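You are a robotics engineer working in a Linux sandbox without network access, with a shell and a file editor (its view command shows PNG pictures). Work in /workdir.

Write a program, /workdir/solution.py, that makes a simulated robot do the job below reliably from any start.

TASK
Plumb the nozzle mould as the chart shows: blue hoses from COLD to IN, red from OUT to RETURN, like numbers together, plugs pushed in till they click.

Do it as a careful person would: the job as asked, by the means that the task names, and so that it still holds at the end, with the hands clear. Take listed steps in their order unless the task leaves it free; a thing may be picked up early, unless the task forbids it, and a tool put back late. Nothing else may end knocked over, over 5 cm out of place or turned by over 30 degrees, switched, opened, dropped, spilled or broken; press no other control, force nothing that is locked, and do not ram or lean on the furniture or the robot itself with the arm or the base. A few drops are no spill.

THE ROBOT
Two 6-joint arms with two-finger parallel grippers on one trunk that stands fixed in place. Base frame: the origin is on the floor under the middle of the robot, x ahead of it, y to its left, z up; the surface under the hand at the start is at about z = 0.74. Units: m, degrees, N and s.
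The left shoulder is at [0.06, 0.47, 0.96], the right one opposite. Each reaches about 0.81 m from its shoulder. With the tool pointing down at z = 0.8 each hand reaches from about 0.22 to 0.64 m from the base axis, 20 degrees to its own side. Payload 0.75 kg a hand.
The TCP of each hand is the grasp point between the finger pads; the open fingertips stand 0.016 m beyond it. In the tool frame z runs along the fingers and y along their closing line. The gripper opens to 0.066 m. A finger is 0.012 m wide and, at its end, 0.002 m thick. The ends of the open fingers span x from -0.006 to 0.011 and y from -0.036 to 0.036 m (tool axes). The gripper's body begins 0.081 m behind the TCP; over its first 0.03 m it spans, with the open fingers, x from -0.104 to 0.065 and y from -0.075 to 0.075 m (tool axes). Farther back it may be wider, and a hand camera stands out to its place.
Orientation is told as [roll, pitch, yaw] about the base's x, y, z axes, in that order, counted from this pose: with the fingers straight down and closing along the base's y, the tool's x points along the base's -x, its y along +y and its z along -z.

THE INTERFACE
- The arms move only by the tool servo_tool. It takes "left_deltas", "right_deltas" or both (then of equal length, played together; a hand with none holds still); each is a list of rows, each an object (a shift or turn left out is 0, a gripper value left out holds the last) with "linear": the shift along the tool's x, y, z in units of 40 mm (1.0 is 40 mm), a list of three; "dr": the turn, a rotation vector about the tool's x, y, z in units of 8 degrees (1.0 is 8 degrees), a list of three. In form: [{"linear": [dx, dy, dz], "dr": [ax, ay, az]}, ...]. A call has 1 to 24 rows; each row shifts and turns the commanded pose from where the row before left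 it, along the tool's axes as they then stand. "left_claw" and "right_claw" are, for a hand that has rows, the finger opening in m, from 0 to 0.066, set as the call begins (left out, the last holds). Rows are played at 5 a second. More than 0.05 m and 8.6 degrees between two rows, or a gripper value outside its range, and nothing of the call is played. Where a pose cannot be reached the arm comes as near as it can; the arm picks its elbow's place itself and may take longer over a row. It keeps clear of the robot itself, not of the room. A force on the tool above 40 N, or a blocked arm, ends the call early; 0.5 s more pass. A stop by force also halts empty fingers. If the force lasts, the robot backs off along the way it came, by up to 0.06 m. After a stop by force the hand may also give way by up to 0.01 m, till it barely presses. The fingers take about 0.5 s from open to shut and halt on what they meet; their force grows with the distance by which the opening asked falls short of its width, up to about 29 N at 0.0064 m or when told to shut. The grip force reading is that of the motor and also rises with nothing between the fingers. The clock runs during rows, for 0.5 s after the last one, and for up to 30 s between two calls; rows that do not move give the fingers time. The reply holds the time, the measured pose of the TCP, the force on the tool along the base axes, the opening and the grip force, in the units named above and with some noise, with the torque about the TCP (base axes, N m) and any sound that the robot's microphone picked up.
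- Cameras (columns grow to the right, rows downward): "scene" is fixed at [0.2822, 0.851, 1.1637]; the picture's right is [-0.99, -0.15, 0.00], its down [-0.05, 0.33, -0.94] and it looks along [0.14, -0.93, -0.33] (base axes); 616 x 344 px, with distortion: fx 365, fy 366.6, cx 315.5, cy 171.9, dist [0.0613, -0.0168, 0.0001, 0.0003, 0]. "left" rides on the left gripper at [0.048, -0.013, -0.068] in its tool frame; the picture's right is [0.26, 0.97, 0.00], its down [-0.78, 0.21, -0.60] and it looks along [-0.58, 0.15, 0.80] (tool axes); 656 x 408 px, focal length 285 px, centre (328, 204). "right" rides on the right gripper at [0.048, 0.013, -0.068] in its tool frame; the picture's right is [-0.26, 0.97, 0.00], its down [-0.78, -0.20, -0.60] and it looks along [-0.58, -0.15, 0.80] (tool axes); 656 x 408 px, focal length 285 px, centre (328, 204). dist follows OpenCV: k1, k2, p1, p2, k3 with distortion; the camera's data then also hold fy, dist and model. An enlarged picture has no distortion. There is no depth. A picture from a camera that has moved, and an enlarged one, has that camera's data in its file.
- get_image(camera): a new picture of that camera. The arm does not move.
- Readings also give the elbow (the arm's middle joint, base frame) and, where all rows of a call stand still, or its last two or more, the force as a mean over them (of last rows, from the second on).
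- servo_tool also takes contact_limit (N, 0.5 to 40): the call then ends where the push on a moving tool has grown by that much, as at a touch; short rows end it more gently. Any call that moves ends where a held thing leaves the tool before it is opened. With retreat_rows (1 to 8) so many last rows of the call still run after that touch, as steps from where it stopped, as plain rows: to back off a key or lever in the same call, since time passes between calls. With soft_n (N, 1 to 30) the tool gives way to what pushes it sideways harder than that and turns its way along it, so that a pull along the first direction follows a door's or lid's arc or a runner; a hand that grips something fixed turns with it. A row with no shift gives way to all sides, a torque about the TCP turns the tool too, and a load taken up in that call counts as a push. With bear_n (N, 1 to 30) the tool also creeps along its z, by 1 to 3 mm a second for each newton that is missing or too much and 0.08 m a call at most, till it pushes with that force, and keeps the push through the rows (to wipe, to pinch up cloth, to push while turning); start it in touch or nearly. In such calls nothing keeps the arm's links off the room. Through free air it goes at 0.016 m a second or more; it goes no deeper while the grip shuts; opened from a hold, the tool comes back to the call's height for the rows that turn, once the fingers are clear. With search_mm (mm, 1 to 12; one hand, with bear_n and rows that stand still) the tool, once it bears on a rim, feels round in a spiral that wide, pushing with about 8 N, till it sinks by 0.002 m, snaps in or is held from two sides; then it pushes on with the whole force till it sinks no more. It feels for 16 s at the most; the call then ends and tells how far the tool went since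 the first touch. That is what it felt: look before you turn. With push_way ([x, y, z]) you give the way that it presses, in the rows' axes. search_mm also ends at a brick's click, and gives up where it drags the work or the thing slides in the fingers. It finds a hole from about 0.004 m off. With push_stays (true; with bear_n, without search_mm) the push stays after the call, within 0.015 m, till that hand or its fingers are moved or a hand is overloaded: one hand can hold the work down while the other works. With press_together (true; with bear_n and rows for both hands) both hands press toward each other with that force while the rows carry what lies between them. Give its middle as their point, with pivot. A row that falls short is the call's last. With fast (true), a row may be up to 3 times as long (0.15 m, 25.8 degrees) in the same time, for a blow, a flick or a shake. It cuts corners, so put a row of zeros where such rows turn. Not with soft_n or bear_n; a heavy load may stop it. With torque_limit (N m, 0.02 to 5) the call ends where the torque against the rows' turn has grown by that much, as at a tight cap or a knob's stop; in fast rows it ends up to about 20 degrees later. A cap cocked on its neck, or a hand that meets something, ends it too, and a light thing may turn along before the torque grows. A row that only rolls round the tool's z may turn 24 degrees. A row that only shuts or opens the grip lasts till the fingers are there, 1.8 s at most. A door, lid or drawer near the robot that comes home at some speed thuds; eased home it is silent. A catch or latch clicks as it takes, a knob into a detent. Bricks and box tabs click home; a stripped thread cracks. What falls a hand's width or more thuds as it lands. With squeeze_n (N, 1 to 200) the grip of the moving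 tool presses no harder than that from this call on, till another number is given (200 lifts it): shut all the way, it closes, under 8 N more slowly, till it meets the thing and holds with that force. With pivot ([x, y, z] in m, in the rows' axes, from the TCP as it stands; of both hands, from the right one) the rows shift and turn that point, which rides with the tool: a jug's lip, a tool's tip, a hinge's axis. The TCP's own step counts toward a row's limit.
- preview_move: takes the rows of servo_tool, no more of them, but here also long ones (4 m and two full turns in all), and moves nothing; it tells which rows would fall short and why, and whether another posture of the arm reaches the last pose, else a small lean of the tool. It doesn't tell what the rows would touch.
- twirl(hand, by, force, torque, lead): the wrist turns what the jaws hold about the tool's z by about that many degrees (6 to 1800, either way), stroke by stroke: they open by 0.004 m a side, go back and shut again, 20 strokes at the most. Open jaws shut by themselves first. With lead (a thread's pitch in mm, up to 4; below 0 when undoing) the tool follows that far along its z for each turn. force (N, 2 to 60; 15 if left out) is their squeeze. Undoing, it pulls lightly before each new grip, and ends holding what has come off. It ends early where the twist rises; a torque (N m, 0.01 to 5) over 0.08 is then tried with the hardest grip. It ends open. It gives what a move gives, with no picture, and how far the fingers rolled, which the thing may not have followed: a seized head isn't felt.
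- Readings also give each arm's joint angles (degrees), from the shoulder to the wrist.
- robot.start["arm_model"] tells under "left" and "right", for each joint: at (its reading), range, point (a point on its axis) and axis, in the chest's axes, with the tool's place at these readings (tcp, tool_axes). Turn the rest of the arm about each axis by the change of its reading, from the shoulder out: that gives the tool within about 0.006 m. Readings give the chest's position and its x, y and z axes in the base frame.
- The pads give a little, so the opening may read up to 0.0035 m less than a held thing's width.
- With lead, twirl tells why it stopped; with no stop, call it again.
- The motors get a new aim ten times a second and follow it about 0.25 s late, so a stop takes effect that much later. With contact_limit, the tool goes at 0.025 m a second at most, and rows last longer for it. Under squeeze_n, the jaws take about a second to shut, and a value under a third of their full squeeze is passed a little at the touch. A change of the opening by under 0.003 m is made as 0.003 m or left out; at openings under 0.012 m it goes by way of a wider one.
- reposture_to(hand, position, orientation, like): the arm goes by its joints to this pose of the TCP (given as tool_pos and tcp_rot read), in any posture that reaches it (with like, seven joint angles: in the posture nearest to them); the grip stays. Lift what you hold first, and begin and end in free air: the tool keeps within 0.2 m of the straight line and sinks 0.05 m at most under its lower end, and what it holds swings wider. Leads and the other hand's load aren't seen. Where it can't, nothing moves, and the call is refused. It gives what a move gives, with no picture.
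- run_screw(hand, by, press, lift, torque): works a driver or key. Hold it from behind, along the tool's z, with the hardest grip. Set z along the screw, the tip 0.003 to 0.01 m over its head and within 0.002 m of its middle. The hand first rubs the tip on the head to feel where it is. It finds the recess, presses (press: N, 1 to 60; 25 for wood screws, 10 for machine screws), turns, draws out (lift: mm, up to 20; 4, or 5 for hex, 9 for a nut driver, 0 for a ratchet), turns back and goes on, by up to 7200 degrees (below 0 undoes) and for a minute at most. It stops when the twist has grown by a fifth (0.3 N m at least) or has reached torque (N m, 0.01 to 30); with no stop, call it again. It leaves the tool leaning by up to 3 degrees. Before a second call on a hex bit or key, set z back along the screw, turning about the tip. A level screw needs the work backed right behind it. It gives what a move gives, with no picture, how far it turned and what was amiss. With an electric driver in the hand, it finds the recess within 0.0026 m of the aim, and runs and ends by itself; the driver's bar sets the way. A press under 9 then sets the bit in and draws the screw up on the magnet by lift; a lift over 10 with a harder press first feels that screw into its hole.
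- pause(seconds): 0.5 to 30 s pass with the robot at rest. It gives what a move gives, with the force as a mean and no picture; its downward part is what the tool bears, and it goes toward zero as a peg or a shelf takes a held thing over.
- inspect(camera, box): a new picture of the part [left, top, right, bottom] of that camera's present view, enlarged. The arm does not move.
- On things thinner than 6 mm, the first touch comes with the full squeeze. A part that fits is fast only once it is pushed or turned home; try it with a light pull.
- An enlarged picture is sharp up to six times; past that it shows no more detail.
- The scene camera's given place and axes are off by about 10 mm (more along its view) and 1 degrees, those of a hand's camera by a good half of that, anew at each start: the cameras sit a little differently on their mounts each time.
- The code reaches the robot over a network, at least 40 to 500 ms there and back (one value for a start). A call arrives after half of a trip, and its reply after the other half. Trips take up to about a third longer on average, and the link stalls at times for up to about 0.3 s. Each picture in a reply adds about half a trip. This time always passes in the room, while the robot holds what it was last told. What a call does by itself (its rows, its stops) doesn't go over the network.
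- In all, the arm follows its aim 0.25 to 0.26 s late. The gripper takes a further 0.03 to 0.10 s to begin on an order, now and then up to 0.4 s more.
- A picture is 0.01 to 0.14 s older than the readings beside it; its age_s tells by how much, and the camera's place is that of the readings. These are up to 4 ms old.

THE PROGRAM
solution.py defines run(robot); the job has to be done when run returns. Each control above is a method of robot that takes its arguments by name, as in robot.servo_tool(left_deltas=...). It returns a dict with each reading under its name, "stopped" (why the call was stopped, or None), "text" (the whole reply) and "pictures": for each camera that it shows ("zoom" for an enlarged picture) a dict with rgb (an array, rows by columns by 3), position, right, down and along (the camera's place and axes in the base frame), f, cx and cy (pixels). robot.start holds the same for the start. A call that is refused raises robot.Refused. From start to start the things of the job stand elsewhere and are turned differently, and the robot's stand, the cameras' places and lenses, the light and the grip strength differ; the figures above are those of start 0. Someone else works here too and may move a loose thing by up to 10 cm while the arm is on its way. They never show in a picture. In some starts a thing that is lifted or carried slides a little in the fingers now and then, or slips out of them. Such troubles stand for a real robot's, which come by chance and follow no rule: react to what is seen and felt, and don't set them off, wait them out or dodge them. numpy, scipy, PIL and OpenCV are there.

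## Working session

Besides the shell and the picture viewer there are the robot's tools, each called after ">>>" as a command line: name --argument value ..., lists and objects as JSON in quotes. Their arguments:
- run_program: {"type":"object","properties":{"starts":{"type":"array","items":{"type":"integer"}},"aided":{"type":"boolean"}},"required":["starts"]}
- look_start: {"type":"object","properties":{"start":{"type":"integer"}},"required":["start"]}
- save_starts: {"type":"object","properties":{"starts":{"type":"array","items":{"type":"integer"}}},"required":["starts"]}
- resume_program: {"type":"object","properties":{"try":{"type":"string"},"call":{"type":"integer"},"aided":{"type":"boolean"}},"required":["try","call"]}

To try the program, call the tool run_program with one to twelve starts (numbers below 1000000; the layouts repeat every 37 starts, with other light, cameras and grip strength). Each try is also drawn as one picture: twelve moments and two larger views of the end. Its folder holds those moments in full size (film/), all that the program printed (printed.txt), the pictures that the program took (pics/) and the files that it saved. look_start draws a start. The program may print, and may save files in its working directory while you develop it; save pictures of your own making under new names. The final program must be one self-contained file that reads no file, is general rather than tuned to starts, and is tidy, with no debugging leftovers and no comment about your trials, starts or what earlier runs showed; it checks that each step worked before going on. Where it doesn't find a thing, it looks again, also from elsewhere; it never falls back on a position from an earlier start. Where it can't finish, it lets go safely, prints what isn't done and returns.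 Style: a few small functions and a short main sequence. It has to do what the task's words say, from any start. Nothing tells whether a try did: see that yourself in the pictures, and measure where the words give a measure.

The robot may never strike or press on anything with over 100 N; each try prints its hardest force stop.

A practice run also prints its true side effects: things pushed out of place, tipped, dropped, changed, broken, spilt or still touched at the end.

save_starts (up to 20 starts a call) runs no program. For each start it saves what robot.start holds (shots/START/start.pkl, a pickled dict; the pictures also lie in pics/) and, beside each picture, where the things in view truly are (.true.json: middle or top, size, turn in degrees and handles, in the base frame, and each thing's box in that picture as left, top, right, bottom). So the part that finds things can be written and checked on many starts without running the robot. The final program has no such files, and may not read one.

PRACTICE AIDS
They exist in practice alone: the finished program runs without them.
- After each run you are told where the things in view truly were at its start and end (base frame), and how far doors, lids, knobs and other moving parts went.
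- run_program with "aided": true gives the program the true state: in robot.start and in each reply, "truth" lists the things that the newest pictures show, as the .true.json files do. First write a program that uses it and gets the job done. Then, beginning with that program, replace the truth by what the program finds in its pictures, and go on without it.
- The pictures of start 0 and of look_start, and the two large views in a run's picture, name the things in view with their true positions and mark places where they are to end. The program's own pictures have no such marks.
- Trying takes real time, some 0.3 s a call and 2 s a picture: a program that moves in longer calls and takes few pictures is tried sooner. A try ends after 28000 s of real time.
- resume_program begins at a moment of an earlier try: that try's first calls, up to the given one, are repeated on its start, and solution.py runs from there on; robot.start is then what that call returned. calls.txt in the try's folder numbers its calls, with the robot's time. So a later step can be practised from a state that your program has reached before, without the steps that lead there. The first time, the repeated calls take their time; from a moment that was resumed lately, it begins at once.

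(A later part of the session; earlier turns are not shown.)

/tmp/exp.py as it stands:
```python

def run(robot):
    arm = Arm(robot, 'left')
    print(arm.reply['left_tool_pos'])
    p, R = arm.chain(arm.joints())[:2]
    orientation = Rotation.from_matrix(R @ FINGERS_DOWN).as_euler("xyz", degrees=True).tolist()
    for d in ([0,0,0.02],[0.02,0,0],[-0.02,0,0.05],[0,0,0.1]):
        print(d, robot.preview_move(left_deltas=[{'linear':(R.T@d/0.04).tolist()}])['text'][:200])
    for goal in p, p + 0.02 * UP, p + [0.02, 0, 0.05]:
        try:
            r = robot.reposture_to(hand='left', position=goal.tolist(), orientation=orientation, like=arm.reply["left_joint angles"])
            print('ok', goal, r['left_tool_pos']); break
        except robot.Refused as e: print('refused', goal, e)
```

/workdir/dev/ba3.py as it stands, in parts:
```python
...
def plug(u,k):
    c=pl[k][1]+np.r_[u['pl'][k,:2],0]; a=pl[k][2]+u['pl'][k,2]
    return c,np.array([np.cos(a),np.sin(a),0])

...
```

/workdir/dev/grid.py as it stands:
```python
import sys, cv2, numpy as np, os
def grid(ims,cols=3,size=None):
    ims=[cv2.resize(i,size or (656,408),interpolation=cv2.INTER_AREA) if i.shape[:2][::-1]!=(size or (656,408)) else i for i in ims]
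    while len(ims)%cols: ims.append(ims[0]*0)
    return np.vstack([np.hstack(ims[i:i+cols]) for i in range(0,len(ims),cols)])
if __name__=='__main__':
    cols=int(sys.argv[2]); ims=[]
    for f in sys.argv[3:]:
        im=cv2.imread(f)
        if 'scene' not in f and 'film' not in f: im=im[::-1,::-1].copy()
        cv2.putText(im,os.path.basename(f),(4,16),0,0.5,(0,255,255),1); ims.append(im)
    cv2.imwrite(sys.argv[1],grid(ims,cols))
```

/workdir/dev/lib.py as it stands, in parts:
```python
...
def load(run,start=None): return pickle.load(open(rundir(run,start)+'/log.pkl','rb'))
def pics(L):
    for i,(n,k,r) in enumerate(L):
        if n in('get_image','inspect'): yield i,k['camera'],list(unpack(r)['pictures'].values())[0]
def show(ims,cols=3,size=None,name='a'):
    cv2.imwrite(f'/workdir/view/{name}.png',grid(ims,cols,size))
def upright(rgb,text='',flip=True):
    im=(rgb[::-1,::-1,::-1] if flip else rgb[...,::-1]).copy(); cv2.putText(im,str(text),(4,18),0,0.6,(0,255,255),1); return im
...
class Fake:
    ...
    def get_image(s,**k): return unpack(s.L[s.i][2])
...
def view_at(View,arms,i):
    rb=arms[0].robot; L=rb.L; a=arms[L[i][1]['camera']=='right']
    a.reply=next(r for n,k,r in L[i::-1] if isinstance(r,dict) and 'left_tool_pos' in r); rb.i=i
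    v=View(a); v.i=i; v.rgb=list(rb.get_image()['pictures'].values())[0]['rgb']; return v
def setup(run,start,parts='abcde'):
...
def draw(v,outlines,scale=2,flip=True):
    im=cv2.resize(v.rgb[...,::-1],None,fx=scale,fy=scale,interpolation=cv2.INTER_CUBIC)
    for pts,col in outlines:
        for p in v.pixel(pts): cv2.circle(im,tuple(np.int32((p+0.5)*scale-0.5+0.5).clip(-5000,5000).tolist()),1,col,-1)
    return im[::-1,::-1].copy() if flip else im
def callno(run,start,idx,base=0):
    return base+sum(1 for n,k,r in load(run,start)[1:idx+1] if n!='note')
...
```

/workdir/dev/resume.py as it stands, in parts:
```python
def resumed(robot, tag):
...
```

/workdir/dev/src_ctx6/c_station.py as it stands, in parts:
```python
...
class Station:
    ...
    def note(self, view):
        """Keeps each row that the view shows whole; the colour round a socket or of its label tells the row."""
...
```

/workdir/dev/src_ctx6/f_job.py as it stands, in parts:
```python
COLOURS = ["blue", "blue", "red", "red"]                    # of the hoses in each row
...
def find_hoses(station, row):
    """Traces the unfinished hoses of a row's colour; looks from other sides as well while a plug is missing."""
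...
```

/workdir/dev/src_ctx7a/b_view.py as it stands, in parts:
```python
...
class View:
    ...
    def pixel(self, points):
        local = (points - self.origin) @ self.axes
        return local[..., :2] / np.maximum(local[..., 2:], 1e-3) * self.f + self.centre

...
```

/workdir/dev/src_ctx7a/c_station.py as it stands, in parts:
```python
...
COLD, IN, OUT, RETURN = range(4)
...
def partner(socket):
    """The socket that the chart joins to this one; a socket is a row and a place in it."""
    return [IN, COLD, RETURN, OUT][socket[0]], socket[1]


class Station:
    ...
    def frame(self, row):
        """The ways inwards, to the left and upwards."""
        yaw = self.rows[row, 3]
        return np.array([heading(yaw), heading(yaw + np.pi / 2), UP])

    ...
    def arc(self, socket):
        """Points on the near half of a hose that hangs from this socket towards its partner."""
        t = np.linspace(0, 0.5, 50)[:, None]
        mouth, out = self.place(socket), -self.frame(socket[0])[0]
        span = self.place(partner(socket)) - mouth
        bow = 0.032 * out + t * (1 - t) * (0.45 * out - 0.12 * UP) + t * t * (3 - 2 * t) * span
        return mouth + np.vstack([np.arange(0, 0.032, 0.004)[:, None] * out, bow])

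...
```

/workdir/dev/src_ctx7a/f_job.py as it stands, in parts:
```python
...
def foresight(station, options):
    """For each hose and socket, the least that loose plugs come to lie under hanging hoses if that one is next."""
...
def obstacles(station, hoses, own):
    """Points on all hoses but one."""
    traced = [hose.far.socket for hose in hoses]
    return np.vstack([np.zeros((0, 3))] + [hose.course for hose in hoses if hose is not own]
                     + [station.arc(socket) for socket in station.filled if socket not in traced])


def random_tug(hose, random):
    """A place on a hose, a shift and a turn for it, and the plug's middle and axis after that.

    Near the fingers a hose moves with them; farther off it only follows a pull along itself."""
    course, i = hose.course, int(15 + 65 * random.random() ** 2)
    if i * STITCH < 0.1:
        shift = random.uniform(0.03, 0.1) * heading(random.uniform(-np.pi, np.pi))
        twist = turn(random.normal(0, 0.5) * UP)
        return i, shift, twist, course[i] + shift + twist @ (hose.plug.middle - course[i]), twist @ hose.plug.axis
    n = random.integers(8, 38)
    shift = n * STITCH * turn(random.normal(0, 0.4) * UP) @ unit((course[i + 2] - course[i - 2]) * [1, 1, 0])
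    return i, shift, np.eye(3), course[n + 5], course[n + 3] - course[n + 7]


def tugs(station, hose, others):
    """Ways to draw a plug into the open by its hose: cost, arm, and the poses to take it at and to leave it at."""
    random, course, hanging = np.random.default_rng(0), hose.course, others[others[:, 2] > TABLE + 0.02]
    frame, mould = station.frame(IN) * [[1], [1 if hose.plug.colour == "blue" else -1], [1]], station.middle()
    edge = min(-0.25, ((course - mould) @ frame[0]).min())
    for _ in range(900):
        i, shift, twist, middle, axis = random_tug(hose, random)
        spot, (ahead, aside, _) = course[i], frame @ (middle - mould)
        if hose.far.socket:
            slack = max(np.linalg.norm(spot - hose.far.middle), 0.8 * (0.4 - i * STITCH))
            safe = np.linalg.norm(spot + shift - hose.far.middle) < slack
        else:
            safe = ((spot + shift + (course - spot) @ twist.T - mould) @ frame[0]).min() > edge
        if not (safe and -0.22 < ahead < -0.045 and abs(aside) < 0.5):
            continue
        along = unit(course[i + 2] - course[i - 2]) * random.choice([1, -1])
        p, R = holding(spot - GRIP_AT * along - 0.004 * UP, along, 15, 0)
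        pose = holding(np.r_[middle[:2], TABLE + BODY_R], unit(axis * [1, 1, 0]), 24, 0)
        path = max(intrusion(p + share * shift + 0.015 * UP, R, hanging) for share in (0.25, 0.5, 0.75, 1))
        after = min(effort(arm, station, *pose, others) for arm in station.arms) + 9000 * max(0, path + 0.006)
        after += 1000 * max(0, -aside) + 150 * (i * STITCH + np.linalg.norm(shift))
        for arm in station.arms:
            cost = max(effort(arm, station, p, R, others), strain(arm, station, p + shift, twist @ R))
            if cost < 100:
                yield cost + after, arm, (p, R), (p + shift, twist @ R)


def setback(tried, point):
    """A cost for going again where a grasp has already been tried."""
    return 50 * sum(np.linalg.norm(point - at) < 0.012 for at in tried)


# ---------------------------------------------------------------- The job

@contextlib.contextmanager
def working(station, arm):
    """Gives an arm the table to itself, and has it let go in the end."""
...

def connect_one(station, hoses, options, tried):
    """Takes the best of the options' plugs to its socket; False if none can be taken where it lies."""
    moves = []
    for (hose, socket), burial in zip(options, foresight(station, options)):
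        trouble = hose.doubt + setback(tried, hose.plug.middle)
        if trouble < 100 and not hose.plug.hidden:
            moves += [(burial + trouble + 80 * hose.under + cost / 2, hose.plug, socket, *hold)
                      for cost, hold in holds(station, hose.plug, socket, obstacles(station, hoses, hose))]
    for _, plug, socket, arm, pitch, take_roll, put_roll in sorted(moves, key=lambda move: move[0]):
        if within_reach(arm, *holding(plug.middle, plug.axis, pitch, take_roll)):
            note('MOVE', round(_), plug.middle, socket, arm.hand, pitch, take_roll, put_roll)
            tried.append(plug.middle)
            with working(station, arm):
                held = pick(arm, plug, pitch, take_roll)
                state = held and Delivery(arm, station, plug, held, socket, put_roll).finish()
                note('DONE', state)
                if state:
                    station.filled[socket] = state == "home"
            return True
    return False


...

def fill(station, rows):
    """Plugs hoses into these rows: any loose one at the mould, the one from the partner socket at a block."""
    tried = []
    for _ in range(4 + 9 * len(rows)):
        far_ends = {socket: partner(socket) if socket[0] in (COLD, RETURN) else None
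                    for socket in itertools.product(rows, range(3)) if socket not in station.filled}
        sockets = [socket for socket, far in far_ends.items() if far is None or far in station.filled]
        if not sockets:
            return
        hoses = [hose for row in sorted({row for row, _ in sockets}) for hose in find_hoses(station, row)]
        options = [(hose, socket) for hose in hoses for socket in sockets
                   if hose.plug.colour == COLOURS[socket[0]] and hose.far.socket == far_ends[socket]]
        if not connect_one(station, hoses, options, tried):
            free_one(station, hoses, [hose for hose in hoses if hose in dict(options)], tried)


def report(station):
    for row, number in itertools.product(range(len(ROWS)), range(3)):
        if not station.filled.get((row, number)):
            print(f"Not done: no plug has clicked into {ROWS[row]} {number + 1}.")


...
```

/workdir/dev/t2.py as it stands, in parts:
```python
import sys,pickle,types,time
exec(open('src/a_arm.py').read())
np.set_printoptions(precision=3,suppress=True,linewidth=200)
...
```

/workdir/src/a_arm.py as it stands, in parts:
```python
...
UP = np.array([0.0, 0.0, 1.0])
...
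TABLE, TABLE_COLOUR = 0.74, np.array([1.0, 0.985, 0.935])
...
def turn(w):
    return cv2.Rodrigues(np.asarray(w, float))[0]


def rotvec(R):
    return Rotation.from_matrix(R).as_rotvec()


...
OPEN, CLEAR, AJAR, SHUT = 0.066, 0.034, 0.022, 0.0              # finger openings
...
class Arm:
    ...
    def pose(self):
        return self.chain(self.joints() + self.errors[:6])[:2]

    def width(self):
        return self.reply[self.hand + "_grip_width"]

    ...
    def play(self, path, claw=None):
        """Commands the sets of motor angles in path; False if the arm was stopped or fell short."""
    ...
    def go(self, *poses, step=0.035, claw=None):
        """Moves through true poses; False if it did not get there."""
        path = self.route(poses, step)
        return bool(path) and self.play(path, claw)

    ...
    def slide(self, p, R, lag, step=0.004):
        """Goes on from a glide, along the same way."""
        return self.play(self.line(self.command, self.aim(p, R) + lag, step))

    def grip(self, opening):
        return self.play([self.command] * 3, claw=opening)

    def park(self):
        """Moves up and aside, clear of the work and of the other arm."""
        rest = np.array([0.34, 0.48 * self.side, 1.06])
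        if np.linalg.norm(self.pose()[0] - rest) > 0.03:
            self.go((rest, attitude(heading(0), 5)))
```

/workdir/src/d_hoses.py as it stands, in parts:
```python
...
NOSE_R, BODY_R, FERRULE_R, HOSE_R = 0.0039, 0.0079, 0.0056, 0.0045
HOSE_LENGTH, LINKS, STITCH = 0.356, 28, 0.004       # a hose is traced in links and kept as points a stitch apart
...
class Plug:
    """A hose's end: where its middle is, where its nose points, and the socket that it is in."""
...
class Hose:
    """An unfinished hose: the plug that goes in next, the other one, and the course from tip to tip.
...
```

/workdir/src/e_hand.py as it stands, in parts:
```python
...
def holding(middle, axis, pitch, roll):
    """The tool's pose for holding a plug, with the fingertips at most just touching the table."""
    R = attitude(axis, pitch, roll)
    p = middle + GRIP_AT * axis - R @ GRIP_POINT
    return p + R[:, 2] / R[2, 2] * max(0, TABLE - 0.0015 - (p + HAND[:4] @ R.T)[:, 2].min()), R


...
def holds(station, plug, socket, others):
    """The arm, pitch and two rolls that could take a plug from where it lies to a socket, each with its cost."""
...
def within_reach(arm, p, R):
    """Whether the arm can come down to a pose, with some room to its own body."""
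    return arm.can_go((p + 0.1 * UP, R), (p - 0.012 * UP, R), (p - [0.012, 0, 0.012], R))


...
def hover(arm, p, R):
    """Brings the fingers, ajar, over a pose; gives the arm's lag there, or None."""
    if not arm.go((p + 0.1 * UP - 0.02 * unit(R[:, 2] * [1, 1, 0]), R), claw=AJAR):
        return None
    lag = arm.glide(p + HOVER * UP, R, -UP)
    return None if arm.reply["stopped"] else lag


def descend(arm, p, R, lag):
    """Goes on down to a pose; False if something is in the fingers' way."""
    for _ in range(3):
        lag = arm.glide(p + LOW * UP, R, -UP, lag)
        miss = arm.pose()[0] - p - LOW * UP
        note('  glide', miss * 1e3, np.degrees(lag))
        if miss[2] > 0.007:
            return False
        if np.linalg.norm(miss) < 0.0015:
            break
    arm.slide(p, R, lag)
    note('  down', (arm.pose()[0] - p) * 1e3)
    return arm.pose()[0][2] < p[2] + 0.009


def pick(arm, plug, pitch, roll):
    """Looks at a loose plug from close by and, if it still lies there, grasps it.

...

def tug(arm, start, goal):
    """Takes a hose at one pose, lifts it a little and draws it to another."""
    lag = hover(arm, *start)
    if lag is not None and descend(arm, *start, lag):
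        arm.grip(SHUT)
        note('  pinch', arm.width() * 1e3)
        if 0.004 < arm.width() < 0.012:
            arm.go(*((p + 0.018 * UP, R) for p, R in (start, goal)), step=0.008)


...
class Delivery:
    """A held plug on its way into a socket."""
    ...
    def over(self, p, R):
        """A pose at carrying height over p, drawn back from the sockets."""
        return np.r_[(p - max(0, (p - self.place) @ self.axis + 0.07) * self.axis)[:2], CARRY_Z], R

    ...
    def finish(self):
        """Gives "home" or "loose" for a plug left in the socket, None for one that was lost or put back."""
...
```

```bash
cd /workdir/dev; python3 - <<'EOF'
from lib import *
for run in (34,35,36):
    F=[]
    for d in sorted(glob.glob(f'/workdir/runs/{run:03d}_start*')):
        L=pickle.load(open(d+'/log.pkl','rb')); f=[]
        for i,(n,k,r) in enumerate(L):
            if n=='note' and k=='MOVE': hand=r[3]
            if n=='note' and k=='  grip': f.append((L[i-1][2][hand+'_ft_force'][2],L[i-3][2][hand+'_ft_force'][2],L[i-2][2][0][2]))
        F+=f
        if run==36 and d.endswith('42'): print(np.round(f).T)
    F=np.array(F); print(run,'after grip',np.percentile(F[:,0],[10,50,75,90,97,100]),'before',np.percentile(F[:,1],[10,50,90,100]),'down z',np.percentile(F[:,2],[10,50,90]))
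L=load(36,42)
for i in (246,248,860,862): print(L[i][2]['right_tool_pos'],L[i][2]['right_ft_force'],L[i][2]['right_grip_width'],L[i][2]['right_gripper_force'],L[i][2]['stopped'])
EOF
```

```text
34 after grip [ 3.81   6.45   8.45  10.38  12.282 13.2  ] before [ 3.7   6.8  10.96 20.6 ] down z [-0.7011  0.4378  1.2374]
35 after grip [ 4.94   7.85   9.775 12.8   17.927 20.1  ] before [ 4.27  8.3  15.05 26.9 ] down z [-0.1023  1.064   2.3769]
[[10.  9. -0.  9. 10.  8. 10. 10. 19.  8. 12. 10.  3. 15.]
 [11. 12. 22.  8. 11.  8. 12.  8. 17.  8. 14. 14. 14. 14.]
 [ 2.  2.  3.  0.  1.  2.  3.  1.  4.  0.  1.  1.  1.  1.]]
36 after grip [ 5.86   9.1   10.85  13.18  18.912 24.6  ] before [ 5.56  9.7  14.9  21.8 ] down z [-0.0247  1.0965  2.7259]
[0.3547, -0.1251, 0.7591] [-9.7, -9.9, 21.8] 0.0212 0.0 None
[0.355, -0.1238, 0.7593] [0.2, -1.3, -0.2] 0.0191 0.1 stopped in row 1 (right hand): the force on the tool passed its limit at 40 N (the readings are from after the stop); the commanded pose is now the measured one
[0.3093, -0.4437, 0.7563] [-4.2, 1.6, 14.2] 0.0205 0.0 None
[0.3098, -0.4434, 0.7564] [-0.9, 0.2, 2.8] 0.0146 28.5 stopped in row 1 (right hand): the force on the tool passed its limit at 40 N (the readings are from after the stop); the commanded pose is now the measured one
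```

```bash
cd /workdir/dev; cat exp.sh; cat resume.py | head -30; python3 -c "
from lib import *
print(callno(36,47,867), callno(36,47,869), callno(36,47,873))"; sed -n '590,600p' ../runs/036_start47/calls.txt | head -3
```

```text
cd /workdir; cat src/[a-f]_*.py dev/resume.py $1 dev/footer.py > solution.py; python3 -c "import ast;ast.parse(open('solution.py').read())"


def resumed(robot, tag):
    import glob
    L = _pk.load(open(glob.glob(f'/workdir/runs/{tag}')[0] + '/log.pkl', 'rb'))
    now, first = robot.start, dict(L[0][2])
    first['pictures'] = {k: {**p, 'rgb': cv2.imdecode(p['rgb'], 1)} for k, p in first['pictures'].items()}
    robot.start = first; robot.log[0] = L[0]
    arms = [Arm(robot, hand) for hand in ("left", "right")]
    rows, errors = [r for n, k, r in L if n == 'note' and k == 'cal'][-1]
    station = Station(arms); station.rows = rows
    now = robot.pause(seconds=0.5)
    for arm, e in zip(arms, errors):
        arm.reply, arm.errors = now, e
        arm.sync(); View(arm)
    note('cal', rows, errors)
    return arms, station
587 588 592
590 1087.2 s servo_tool
591 1088.1 s reposture_to
592 1089.6 s servo_tool
```

```bash
cd /workdir/dev; cat > exp11.py <<'EOF'


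def run(robot):
    arms, station = resumed(robot, '036_start47')
    arm = arms[1]
    def snap(tag):
        note(tag, arm.pose()[0] * 1e3, arm.width())
        r = robot.inspect(camera='scene', box=[150, 100, 616, 344])
        robot.get_image(camera='right')
    snap('held')
    arm.grip(CLEAR); snap('open')
    p, R = arm.pose()
    arm.go((p - 0.02 * R[:, 2], R), step=0.015); snap('back2')
    arm.go((p - 0.04 * R[:, 2], R), step=0.015); snap('back4')
    arm.go((p - 0.08 * R[:, 2] + 0.04 * UP, R), step=0.015); snap('up')
EOF
sh exp.sh dev/exp11.py
```

```text
(no output)
```

>>> resume_program --try "036_start47" --call 588 --aided true

```text
start 47: the program ran to its end; ended at 1096 s after 19 calls; force stops 0; side effects: none; picture: runs/037_start47/film.png
truly, at the start (base frame, m): blue hose middle [0.246, -0.027, 0.743]; blue hose plug middle [0.293, 0.154, 0.748], turned -43.0 degrees; blue hose plug middle [0.329, -0.195, 0.748], turned -125.0 degrees; blue hose middle [0.394, 0.118, 0.748]; blue hose plug middle [0.415, 0.296, 0.748], turned -40.0 degrees; blue hose plug middle [0.518, -0.014, 0.748], turned -105.0 degrees; blue hose middle [0.415, 0.052, 0.745]; blue hose plug middle [0.453, 0.235, 0.748], turned -39.0 degrees; blue hose plug middle [0.512, -0.104, 0.748], turned -116.0 degrees; red hose middle [0.363, -0.442, 0.747]; red hose plug middle [0.461, -0.281, 0.748], turned -59.0 degrees; red hose plug middle [0.396, -0.625, 0.748], turned -141.0 degrees; red hose middle [0.258, -0.33, 0.744]; red hose plug middle [0.288, -0.15, 0.758], turned -42.0 degrees; red hose plug middle [0.366, -0.476, 0.748], turned -112.0 degrees; red hose middle [0.403, -0.312, 0.745]
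truly, at the end (base frame, m): blue hose middle [0.453, 0.075, 0.782]; blue hose plug middle [0.545, 0.2, 0.79], turned -90.0 degrees; blue hose plug middle [0.545, -0.048, 0.79], turned -89.0 degrees; blue hose middle [0.453, -0.014, 0.778]; blue hose plug middle [0.545, 0.11, 0.79], turned -90.0 degrees; blue hose plug middle [0.545, -0.138, 0.79], turned -90.0 degrees; blue hose middle [0.454, 0.031, 0.774]; blue hose plug middle [0.545, 0.155, 0.79], turned -90.0 degrees; blue hose plug middle [0.544, -0.093, 0.79], turned -90.0 degrees; red hose middle [0.452, -0.395, 0.78]; red hose plug middle [0.545, -0.273, 0.79], turned -89.0 degrees; red hose plug middle [0.545, -0.52, 0.79], turned -91.0 degrees; red hose middle [0.35, -0.221, 0.765]; red hose plug middle [0.545, -0.182, 0.79], turned -91.0 degrees; red hose plug middle [0.215, -0.296, 0.666], turned 164.0 degrees; red hose middle [0.454, -0.351, 0.776]
calls 26 real 16 cpu 1
```

```bash
cd /workdir/dev; python3 - <<'EOF'
from lib import *
L=load(37,47); P=list(pics(L))[2:]
S=[upright(p['rgb'],i,False) for i,c,p in P if c=='scene']; R=[upright(p['rgb'],i) for i,c,p in P if c=='right']
show(S[:4]+R[:4],4,(420,261))
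EOF
```

```text
(no output)
```

View /workdir/view/a.png

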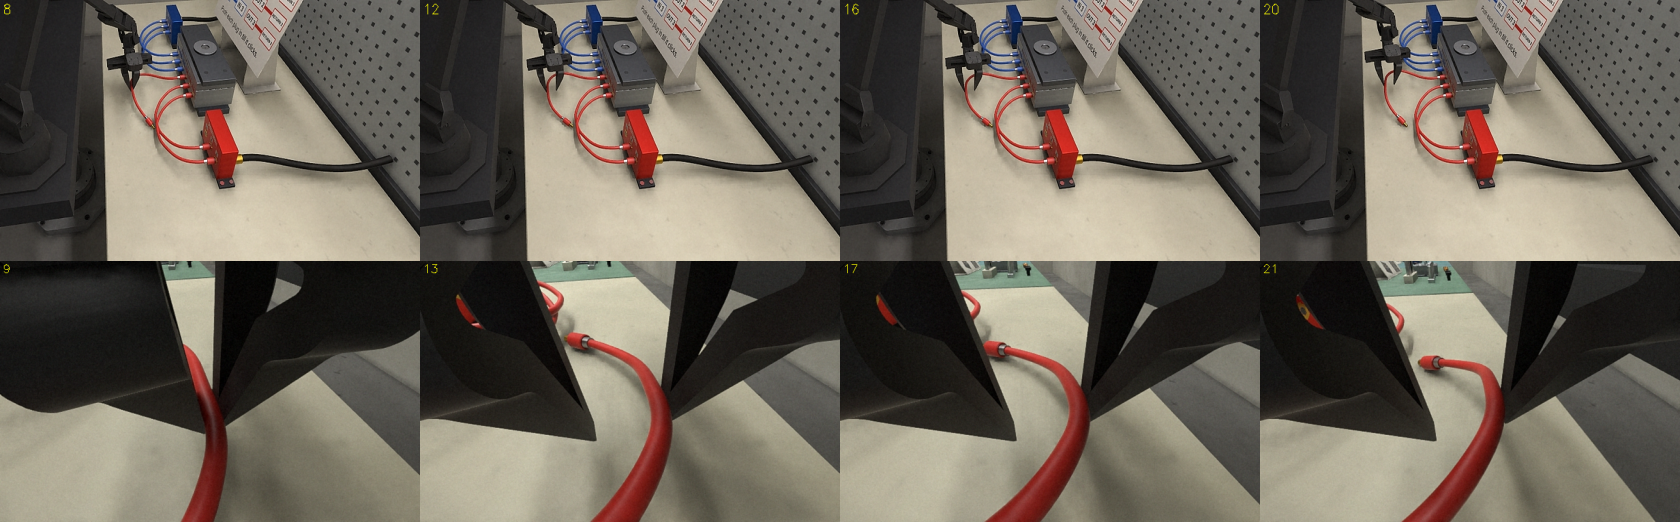

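```bash
cd /workdir; python3 - <<'EOF'
def sub(p,*pairs):
    s=open(p).read()
    for old,new in pairs:
        assert s.count(old)==1,(p,old)
        s=s.replace(old,new)
    open(p,'w').write(s)
sub('src/a_arm.py',('''    def grip(self, opening):
        return self.play([self.command] * 3, claw=opening)
''','''    def grip(self, opening):
        """Sets the fingers; a stop by force halts them, so they are then told once more."""
        if not self.play([self.command] * 3, claw=opening):
            self.play([self.command] * 3, claw=opening)
'''))
sub('src/e_hand.py',('''    """Goes on down to a pose; False if something is in the fingers' way."""''',
'''    """Goes on down to a pose, and stops pressing if it meets the table; False if something is in the way."""'''),
('''    note('  down', (arm.pose()[0] - p) * 1e3)
    return arm.pose()[0][2] < p[2] + 0.009
''','''    note('  down', (arm.pose()[0] - p) * 1e3)
    short = arm.pose()[0][2] - p[2]
    if short > 0.001:
        arm.slide(p + short * UP, R, lag)
    return short < 0.009
'''),
('''def tug(arm, start, goal):
    """Takes a hose at one pose, lifts it a little and draws it to another."""
    lag = hover(arm, *start)
    if lag is not None and descend(arm, *start, lag):
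        arm.grip(SHUT)
        note('  pinch', arm.width() * 1e3)
        if 0.004 < arm.width() < 0.012:
            arm.go(*((p + 0.018 * UP, R) for p, R in (start, goal)), step=0.008)
''','''def tug(arm, hose, start, goal):
    """Takes a hose at one pose, lifts it a little and lays it down at another."""
    lag = hover(arm, *start)
    if lag is None or not descend(arm, *start, lag):
        return
    arm.grip(SHUT)
    note('  pinch', arm.width() * 1e3)
    if 0.004 < arm.width() < 0.012:
        arm.go(*((p + 0.018 * UP, R) for p, R in (start, goal)), goal, step=0.008)
        if hose.far.socket:
            # A bent hose would lean on the outer finger, ride up with it and whip away; so that finger gives way.
            p, R = goal
            out = R[:, 1] * np.sign(R[:, 1] @ (start[0] - (hose.plug.middle + hose.far.middle) / 2))
            arm.go((p + 0.016 * out, R), (p + 0.03 * out + 0.005 * UP, R), (p + 0.045 * out + 0.04 * UP, R),
                   step=0.005, claw=OPEN)
'''))
sub('src/f_job.py',
('''def random_tug(hose, random):''','''def is_covered(hose, others):
    """Whether another hose lies or hangs across the stretch that is lifted with the plug."""
    near = hose.course[:38]
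    above = others[:, 2] - near[:, 2:] + 0.006 * (np.arange(len(near)) < 14)[:, None]    # none can pass under a plug
    return hose.under or np.any((cdist(near[:, :2], others[:, :2]) < HOSE_R) & (above > 0.002))


def would_wind(station, hose):
    """Whether a hose has gone under a finished one that its plug would have to be carried back over."""
    course = hose.course[5:-12]
    for socket in station.filled:
        if hose.far.socket and socket[0] == partner(hose.far.socket)[0]:
            loop = np.float32(np.vstack([station.arc(socket), station.arc(partner(socket))[::-1]])[:, :2])
            inside = [cv2.pointPolygonTest(loop, (x, y), False) > 0 for x, y, _ in course]
            if inside[0] == inside[-1] and len(set(inside)) > 1:
                if course[inside.index(not inside[0]), 2] < TABLE + 0.025:
                    return True
    return False


def random_swing(hose, random):
    """Like random_tug, for a hose that points from its socket to the table's edge and is to be swung aside."""
    i, pivot, angle = random.integers(40, 60), hose.course[-20], random.uniform(-1.6, 1.6)
    swing = turn(angle * UP)
    spot, middle = (pivot + swing @ (point - pivot) for point in (hose.course[i], hose.plug.middle))
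    return i, spot - hose.course[i], turn(1.3 * angle * UP), middle, swing @ hose.plug.axis


def random_tug(hose, random):'''),
('''    for _ in range(900):
        i, shift, twist, middle, axis = random_tug(hose, random)
''','''    draw = random_swing if hose.far.socket and (hose.plug.middle - mould) @ frame[0] < -0.27 else random_tug
    for _ in range(900):
        i, shift, twist, middle, axis = draw(hose, random)
'''))
s=open('src/f_job.py').read()
a=s.index("def connect_one(");b=s.index("def fill(")
s=s[:a]+'''def connections(station, hoses, options, tried):
    """The ways to take one of the options' plugs to its socket, the cheapest first: cost, hose, socket and hold."""
    moves = []
    for (hose, socket), burial in zip(options, foresight(station, options)):
        trouble, others = hose.doubt + setback(tried, hose.plug.middle), obstacles(station, hoses, hose)
        if trouble < 100 and not hose.plug.hidden:
            trouble += burial + 80 * is_covered(hose, others) + 200 * would_wind(station, hose)
            moves += [(trouble + cost / 2, hose, socket, hold) for cost, hold in holds(station, hose.plug, socket, others)]
    for move in sorted(moves, key=lambda move: move[0]):
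        plug, (arm, pitch, roll, _) = move[1].plug, move[3]
        if within_reach(arm, *holding(plug.middle, plug.axis, pitch, roll)):
            yield move


'''+s[b:]
open('/tmp/f.py','w').write(s)
EOF
sed -n '/^def connect_one/,$p' src/f_job.py | head -5
```

```text
def connect_one(station, hoses, options, tried):
    """Takes the best of the options' plugs to its socket; False if none can be taken where it lies."""
    moves = []
    for (hose, socket), burial in zip(options, foresight(station, options)):
        trouble = hose.doubt + setback(tried, hose.plug.middle)
```

```bash
cd /workdir; python3 - <<'EOF'
s=open('src/f_job.py').read()
def sub(old,new):
    global s
    assert s.count(old)==1,old
    s=s.replace(old,new)
a=s.index("def would_wind(");b=s.index("def random_swing(")
s=s[:a]+'''def would_wind(station, hose, middle):
    """Whether a hose, with its plug at middle, goes under a finished one that it would be carried back over."""
    course = np.vstack([middle, hose.course[cdist([middle], hose.course).argmin():-12]])
    for socket in station.filled:
        if hose.far.socket and socket[0] == partner(hose.far.socket)[0]:
            loop = np.float32(np.vstack([station.arc(socket), station.arc(partner(socket))[::-1]])[:, :2])
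            inside = [cv2.pointPolygonTest(loop, (x, y), False) > 0 for x, y, _ in course]
            beyond = [z for side, (_, _, z) in zip(inside, course) if side != inside[0]]
            if inside[0] == inside[-1] and beyond and beyond[0] < TABLE + 0.025:
                return True
    return False


'''+s[b:]
# swing after tug
a=s.index("def random_swing(");b=s.index("def random_tug(");c=s.index("def tugs(")
s=s[:a]+s[b:c]+s[a:b]+s[c:]
sub('''        after += 1000 * max(0, -aside) + 150 * (i * STITCH + np.linalg.norm(shift))
''','''        after += 1000 * max(0, -aside) + 150 * (i * STITCH + np.linalg.norm(shift))
        after += 80 * would_wind(station, hose, middle)
''')
sub('''# ---------------------------------------------------------------- The job
''','''def connections(station, hoses, options, tried):
    """The ways to take one of the options' plugs to its socket, the cheapest first: cost, hose, socket and hold."""
    moves = []
    for (hose, socket), burial in zip(options, foresight(station, options)):
        trouble, others = hose.doubt + setback(tried, hose.plug.middle), obstacles(station, hoses, hose)
        if trouble < 100 and not hose.plug.hidden:
            trouble += burial + 80 * is_covered(hose, others) + 200 * would_wind(station, hose, hose.plug.middle)
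            moves += [(trouble + cost / 2, hose, socket, hold)
                      for cost, hold in holds(station, hose.plug, socket, others)]
    return sorted(moves, key=lambda move: move[0])


# ---------------------------------------------------------------- The job
''')
a=s.index("def connect_one(");b=s.index("def report(")
s=s[:a]+'''def connect_one(station, moves, tried):
    """Makes the first of these connections that an arm can reach; False if there is none."""
    for _, hose, socket, (arm, pitch, take_roll, put_roll) in moves:
        plug = hose.plug
        if within_reach(arm, *holding(plug.middle, plug.axis, pitch, take_roll)):
            note('MOVE', round(_), plug.middle, socket, arm.hand, pitch, take_roll, put_roll)
            tried.append(plug.middle)
            with working(station, arm):
                held = pick(arm, plug, pitch, take_roll)
                state = held and Delivery(arm, station, plug, held, socket, put_roll).finish()
                note('DONE', state)
                if state:
                    station.filled[socket] = state == "home"
            return True
    return False


def free_one(station, hoses, stuck, tried):
    """Draws the plug of one of the stuck hoses to where it can be seen and taken; False if there is no way to."""
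    moves = [(cost + setback(tried, start[0]), hose, arm, start, goal)
             for hose in stuck for cost, arm, start, goal in tugs(station, hose, obstacles(station, hoses, hose))]
    for _, hose, arm, start, goal in sorted(moves, key=lambda move: move[0])[:30]:
        if within_reach(arm, *start) and within_reach(arm, *goal):
            note('TUG', round(_), arm.hand, start[0] * 1e3, (goal[0] - start[0]) * 1e3, np.degrees(rotvec(goal[1] @ start[1].T)))
            tried.append(start[0])
            with working(station, arm):
                tug(arm, hose, start, goal)
            return True
    return False


def advance(station, hoses, options, tried, patient):
    """Makes one connection or frees one plug. While patient, it frees a plug rather than bury it or wind its hose."""
    moves, due = connections(station, hoses, options, tried), list(dict(options))
    stuck = [hose for hose in due
             if all(move[1] is not hose for move in moves) or would_wind(station, hose, hose.plug.middle)]
    if patient and moves and moves[0][0] > 130 and free_one(station, hoses, stuck, tried):
        return
    if not connect_one(station, moves, tried):
        free_one(station, hoses, due, tried)


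def fill(station, rows):
    """Plugs hoses into these rows: any loose one at the mould, the one from the partner socket at a block."""
    tried = []
    for tries in range(6 + 9 * len(rows), 0, -1):
        far_ends = {socket: partner(socket) if socket[0] in (COLD, RETURN) else None
                    for socket in itertools.product(rows, range(3)) if socket not in station.filled}
        sockets = [socket for socket, far in far_ends.items() if far is None or far in station.filled]
        if not sockets:
            return
        hoses = [hose for row in sorted({row for row, _ in sockets}) for hose in find_hoses(station, row)]
        options = [(hose, socket) for hose in hoses for socket in sockets
                   if hose.plug.colour == COLOURS[socket[0]] and hose.far.socket == far_ends[socket]]
        advance(station, hoses, options, tried, patient=tries > 6 + 2 * len(sockets))


'''+s[b:]
open('src/f_job.py','w').write(s)
EOF
cat > dev/t28.py <<'EOF'
"what the planner would now decide on the logged scans"
from lib import *
H=pickle.load(open('H.pkl','rb')); cur=None; diff=0; tot=0
for n,o in enumerate(H):
    if not o['next'] or (n+1<len(H) and H[n+1]['next'] and H[n+1]['next'][0]==o['next'][0] and H[n+1]['s']==o['s']): continue
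    if cur!=(o['run'],o['s']): cur=(o['run'],o['s']); ns,L,arms,st=setup(*cur,'abcdef'); globals().update(ns)
    group=[p for p in H[max(0,n-1):n+1] if (p['run'],p['s'])==cur and p['next'] and p['next'][0]==o['next'][0]]
    st.filled=o['filled']; hoses=[]
    for p in group:
        for h in p['hoses']:
            x=Hose.__new__(Hose); x.plug,x.far=Plug(**h['plug']),Plug(**h['far']); x.course,x.doubt,x.under=h['course'],h['doubt'],h['under']; hoses.append(x)
    inner=sum(s[0] in(1,2) for s in st.filled)<6; rows=(1,2) if inner else (0,) if o['col']=='blue' else (3,)
    if inner and len(sys.argv)>1: continue
    socks=[(r,k) for r in rows for k in range(3) if (r,k) not in st.filled]
    opts=[(h,s) for h in hoses for s in socks if h.plug.colour==COLOURS[s[0]] and h.far.socket==(None if inner else partner(s))]
    M=connections(st,hoses,opts,[]); w=[h.far.socket for h in dict(opts) if would_wind(st,h,h.plug.middle)]
    q,kind,r=o['next']; tot+=1
    same=M and kind=='MOVE' and np.linalg.norm(M[0][1].plug.middle-r[1])<0.004
    if not same or w or M[0][0]>110: print(cur,o['i'],kind,r[2] if kind=='MOVE' else '',r[0],'->',M and (round(M[0][0]),M[0][2],'same' if same else ''),'wind',w,'stuck',sum(all(m[1] is not h for m in M) for h in dict(opts)))
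print(tot)
EOF
cd dev; python3 t28.py outer
```

```text
(32, 14) 591 MOVE (0, 2) 33 -> (64, (0, 0), '') wind [] stuck 0
(32, 17) 625 MOVE (0, 1) 31 -> (116, (0, 1), 'same') wind [] stuck 0
(32, 21) 768 MOVE (3, 2) 20 -> (46, (3, 0), '') wind [] stuck 0
(32, 21) 826 TUG  185 -> [] wind [(2, 0)] stuck 1
(32, 21) 885 TUG  31 -> [] wind [] stuck 1
(32, 21) 913 TUG  18 -> [] wind [] stuck 1
(32, 9) 799 MOVE (3, 0) 49 -> (70, (3, 1), '') wind [] stuck 0
(33, 23) 545 MOVE (0, 2) 42 -> (46, (0, 0), '') wind [] stuck 0
(33, 23) 724 MOVE (3, 0) 55 -> (56, (3, 2), '') wind [] stuck 1
(33, 24) 727 MOVE (3, 0) 3 -> (32, (3, 1), '') wind [] stuck 0
(33, 26) 750 MOVE (3, 1) 47 -> (136, (3, 1), 'same') wind [] stuck 0
(33, 28) 476 MOVE (0, 2) 1 -> (65, (0, 1), '') wind [] stuck 0
(33, 29) 648 MOVE (0, 2) 31 -> (38, (0, 0), '') wind [] stuck 0
(34, 31) 531 MOVE (0, 2) 0 -> (14, (0, 1), '') wind [] stuck 0
(34, 33) 903 MOVE (3, 2) 16 -> [] wind [] stuck 1
(34, 33) 928 MOVE (3, 2) 67 -> [] wind [] stuck 1
(34, 33) 953 TUG  52 -> [] wind [] stuck 1
(34, 36) 1094 MOVE (3, 1) 1 -> (281, (3, 1), 'same') wind [(2, 1)] stuck 0
(35, 18) 748 MOVE (3, 2) 13 -> (5, (3, 1), '') wind [] stuck 0
(35, 3) 732 MOVE (3, 0) 67 -> (88, (3, 1), '') wind [] stuck 0
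(35, 33) 880 MOVE (3, 2) 20 -> [] wind [] stuck 1
(35, 33) 901 MOVE (3, 2) 69 -> [] wind [] stuck 1
(35, 33) 922 TUG  117 -> [] wind [] stuck 1
(35, 36) 534 MOVE (0, 2) 10 -> (20, (0, 1), '') wind [] stuck 0
(35, 36) 843 MOVE (3, 1) 1 -> (281, (3, 1), 'same') wind [(2, 1)] stuck 0
(36, 39) 683 MOVE (3, 0) 9 -> (76, (3, 1), '') wind [] stuck 0
(36, 39) 745 MOVE (3, 2) 160 -> (160, (3, 2), 'same') wind [] stuck 1
(36, 39) 803 TUG  128 -> [] wind [(2, 1)] stuck 1
(36, 39) 831 TUG  157 -> [] wind [] stuck 1
(36, 42) 778 MOVE (3, 0) 22 -> (31, (3, 2), '') wind [] stuck 0
(36, 44) 693 MOVE (0, 2) 41 -> (46, (0, 0), '') wind [] stuck 0
(36, 44) 830 MOVE (3, 0) 17 -> (22, (3, 2), '') wind [] stuck 0
(36, 44) 994 TUG  87 -> [] wind [] stuck 1
(36, 44) 1023 TUG  156 -> [] wind [] stuck 1
(36, 44) 1051 MOVE (3, 1) 65 -> (345, (3, 1), 'same') wind [(2, 1)] stuck 0
(36, 47) 521 MOVE (0, 2) 1 -> (5, (0, 1), '') wind [] stuck 0
(36, 47) 758 MOVE (3, 0) 42 -> (75, (3, 2), '') wind [] stuck 0
(36, 47) 852 TUG  63 -> [] wind [(2, 0)] stuck 1
260
```

```bash
cd /workdir/dev; python3 - <<'EOF'
from lib import *
H=pickle.load(open('H.pkl','rb')); ims=[]
for run,s,i in ((35,36,843),(34,36,1094),(33,28,476),(33,24,727),(36,39,683),(32,17,625)):
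    o=next(o for o in H if (o['run'],o['s'],o['i'])==(run,s,i)); ns,L,arms,st=setup(run,s,'abcd'); v=view_at(ns['View'],arms,o['idx'][2]); im=v.rgb.copy()
    for h in o['hoses']:
        for k in range(0,50,6):
            p=h['course'][k]; px=np.int32(v.pixel(p)); cv2.circle(im,tuple(px.tolist()),2,(0,255,0),-1)
        print(s,h['far']['socket'],np.round((h['course'][:50:6,2]-0.74)*1e3),end=' ')
    print()
    ims.append(upright(im,f'{s} {i}'))
show(ims,3,(520,323))
EOF
```

```text
36 (2, 1) [ 6. 11. 16. 18. 18. 18. 18. 16. 15.] 
36 (2, 1) [ 6. 11. 16. 20. 21. 23. 25. 25. 25.] 
28 (1, 2) [ 7.  8.  9. 10. 11. 12. 13. 15. 20.] 28 (1, 0) [8. 8. 8. 9. 9. 9. 9. 9. 9.] 28 (1, 1) [ 8.  8.  8.  8.  7.  7. 10. 16. 22.] 
24 (2, 2) [ 9.  8.  7.  6.  7.  8.  8.  9. 10.] 24 (2, 1) [8. 7. 7. 6. 6. 5. 5. 4. 4.] 24 (2, 0) [9. 7. 6. 5. 4. 3. 4. 7. 9.] 
39 (2, 0) [ 7.  8.  8.  8.  8.  8.  9. 10. 10.] 39 (2, 2) [ 8.  8.  7.  6.  7.  7.  9. 11. 13.] 39 (2, 1) [ 7.  7.  6.  6.  6.  6.  7. 10. 13.] 
17 (1, 1) [ 6.  8. 10. 10.  8.  6.  6.  5.  5.] 17 (1, 0) [8. 8. 8. 7. 7. 7. 7. 6. 6.] 
```

View /workdir/view/a.png

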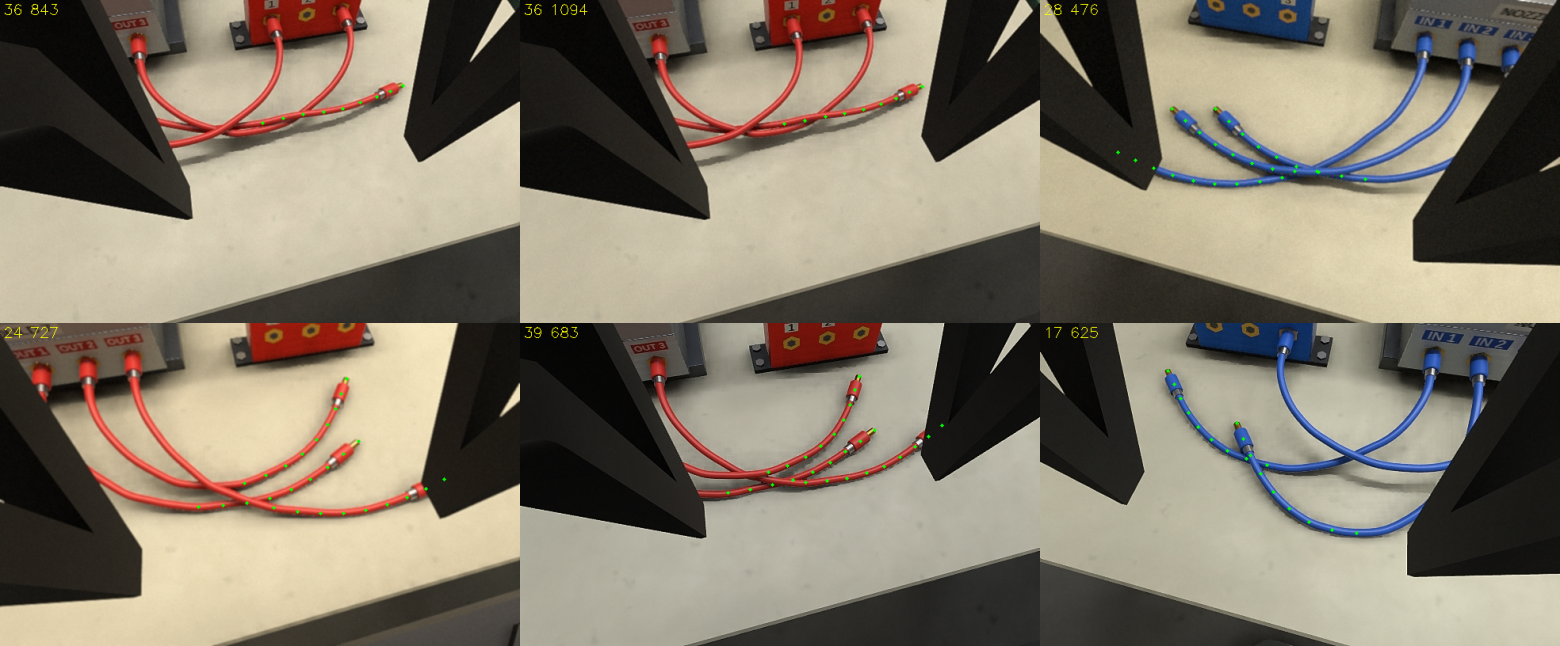

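```bash
cd /workdir; python3 - <<'EOF'
s=open('src/f_job.py').read()
a=s.index("def is_covered(");b=s.index("def would_wind(")
s=s[:a]+'''def burden(hose, others):
    """A cost for other hoses that lie or hang across the stretch that is lifted with the plug."""
    near = hose.course[:38]
    i, j = np.nonzero(cdist(near[:, :2], others[:, :2]) < HOSE_R)
    on_table = (i < 16) & (near[i, 2] < TABLE + BODY_R + 0.001)
    under = on_table | (others[j, 2] > near[i, 2] + 0.002)
    return max(80 * hose.under, (100 - 2 * i[under]).max(initial=0))


'''+s[b:]
s=s.replace("80 * is_covered(hose, others)","burden(hose, others)").replace("beyond[0] < TABLE + 0.025","beyond[0] < TABLE + 0.013")
open('src/f_job.py','w').write(s)
EOF
cd dev; python3 t28.py outer | cut -c1-90; cat > exp12.py <<'EOF'


def run(robot):
    arms, station = resumed(robot, TAG)
    L = _pk.load(open(f'/workdir/runs/{TAG}/log.pkl', 'rb'))
    for n, k, r in L[:IDX]:
        if n == 'note' and k == 'MOVE': sock = r[2]
        if n == 'note' and k == 'DONE' and r[0]: station.filled[sock] = True
    for rows in (IN, OUT), (COLD,), (RETURN,):
        fill(station, rows)
    for arm in arms:
        arm.park()
    report(station)
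EOF
cat > from.sh <<'EOF'
# from.sh run start idx : resume the job from a logged moment
cd /workdir/dev; (cat exp12.py; echo "TAG, IDX = '0$1_start$2', $3") > /tmp/exp.py; sh exp.sh /tmp/exp.py
python3 -c "
from lib import *
L=load($1,$2); i=max(j for j in range($3) if L[j][0]=='note' and L[j][1] in('DONE','  pinch','cal')); i=min([j for j in range(i,len(L)) if L[j][0]=='reposture_to'][:1]+[$3]); print('call',callno($1,$2,i))"
EOF
sh from.sh 36 47 880
```

```text
(32, 14) 591 MOVE (0, 2) 33 -> (64, (0, 0), '') wind [] stuck 0
(32, 21) 768 MOVE (3, 2) 20 -> (46, (3, 0), '') wind [] stuck 0
(32, 21) 826 TUG  185 -> [] wind [(2, 0)] stuck 1
(32, 21) 885 TUG  31 -> [] wind [] stuck 1
(32, 21) 913 TUG  18 -> [] wind [] stuck 1
(32, 9) 799 MOVE (3, 0) 49 -> (70, (3, 1), '') wind [] stuck 0
(33, 23) 545 MOVE (0, 2) 42 -> (46, (0, 0), '') wind [] stuck 0
(33, 23) 724 MOVE (3, 0) 55 -> (56, (3, 2), '') wind [] stuck 1
(33, 24) 727 MOVE (3, 0) 3 -> (32, (3, 1), '') wind [] stuck 0
(33, 26) 750 MOVE (3, 1) 47 -> (128, (3, 1), 'same') wind [] stuck 0
(33, 29) 648 MOVE (0, 2) 31 -> (38, (0, 0), '') wind [] stuck 0
(34, 31) 531 MOVE (0, 2) 0 -> (14, (0, 1), '') wind [] stuck 0
(34, 33) 903 MOVE (3, 2) 16 -> [] wind [] stuck 1
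(34, 33) 928 MOVE (3, 2) 67 -> [] wind [] stuck 1
(34, 33) 953 TUG  52 -> [] wind [] stuck 1
(35, 18) 748 MOVE (3, 2) 13 -> (5, (3, 1), '') wind [] stuck 0
(35, 33) 880 MOVE (3, 2) 20 -> [] wind [] stuck 1
(35, 33) 901 MOVE (3, 2) 69 -> [] wind [] stuck 1
(35, 33) 922 TUG  117 -> [] wind [] stuck 1
(35, 36) 534 MOVE (0, 2) 10 -> (20, (0, 1), '') wind [] stuck 0
(36, 39) 745 MOVE (3, 2) 160 -> (160, (3, 2), 'same') wind [] stuck 1
(36, 39) 803 TUG  128 -> [] wind [(2, 1)] stuck 1
(36, 39) 831 TUG  157 -> [] wind [] stuck 1
(36, 42) 778 MOVE (3, 0) 22 -> (31, (3, 2), '') wind [] stuck 0
(36, 44) 693 MOVE (0, 2) 41 -> (46, (0, 0), '') wind [] stuck 0
(36, 44) 830 MOVE (3, 0) 17 -> (22, (3, 2), '') wind [] stuck 0
(36, 44) 994 TUG  87 -> [] wind [] stuck 1
(36, 44) 1023 TUG  156 -> [] wind [] stuck 1
(36, 44) 1051 MOVE (3, 1) 65 -> (337, (3, 1), 'same') wind [(2, 1)] stuck 0
(36, 47) 521 MOVE (0, 2) 1 -> (5, (0, 1), '') wind [] stuck 0
(36, 47) 794 MOVE (3, 2) 68 -> (39, (3, 0), '') wind [] stuck 0
(36, 47) 852 TUG  63 -> [] wind [(2, 0)] stuck 1
260
call 591
```

>>> resume_program --try "036_start47" --call 591 --aided false

```text
start 47: the program ran to its end; ended at 2336 s after 652 calls; force stops 0; side effects: none; picture: runs/038_start47/film.png
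truly, at the start (base frame, m): blue hose middle [0.246, -0.027, 0.743]; blue hose plug middle [0.293, 0.154, 0.748], turned -43.0 degrees; blue hose plug middle [0.329, -0.195, 0.748], turned -125.0 degrees; blue hose middle [0.394, 0.118, 0.748]; blue hose plug middle [0.415, 0.296, 0.748], turned -40.0 degrees; blue hose plug middle [0.518, -0.014, 0.748], turned -105.0 degrees; blue hose middle [0.415, 0.052, 0.745]; blue hose plug middle [0.453, 0.235, 0.748], turned -39.0 degrees; blue hose plug middle [0.512, -0.104, 0.748], turned -116.0 degrees; red hose middle [0.363, -0.442, 0.747]; red hose plug middle [0.461, -0.281, 0.748], turned -59.0 degrees; red hose plug middle [0.396, -0.625, 0.748], turned -141.0 degrees; red hose middle [0.258, -0.33, 0.744]; red hose plug middle [0.288, -0.15, 0.758], turned -42.0 degrees; red hose plug middle [0.366, -0.476, 0.748], turned -112.0 degrees; red hose middle [0.403, -0.312, 0.745]
truly, at the end (base frame, m): blue hose middle [0.453, 0.075, 0.782]; blue hose plug middle [0.545, 0.2, 0.79], turned -90.0 degrees; blue hose plug middle [0.545, -0.048, 0.79], turned -89.0 degrees; blue hose middle [0.453, -0.014, 0.778]; blue hose plug middle [0.545, 0.11, 0.79], turned -90.0 degrees; blue hose plug middle [0.545, -0.138, 0.79], turned -90.0 degrees; blue hose middle [0.454, 0.031, 0.774]; blue hose plug middle [0.545, 0.155, 0.79], turned -90.0 degrees; blue hose plug middle [0.544, -0.093, 0.79], turned -90.0 degrees; red hose middle [0.452, -0.395, 0.78]; red hose plug middle [0.545, -0.273, 0.79], turned -89.0 degrees; red hose plug middle [0.545, -0.52, 0.79], turned -91.0 degrees; red hose middle [0.256, -0.318, 0.689]; red hose plug middle [0.231, -0.285, 0.519], turned 43.0 degrees; red hose plug middle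 [0.383, -0.399, 0.748], turned -109.0 degrees; red hose middle [0.453, -0.351, 0.776]
Not done: no plug has clicked into RETURN 1.
calls 817 real 800 cpu 295
```

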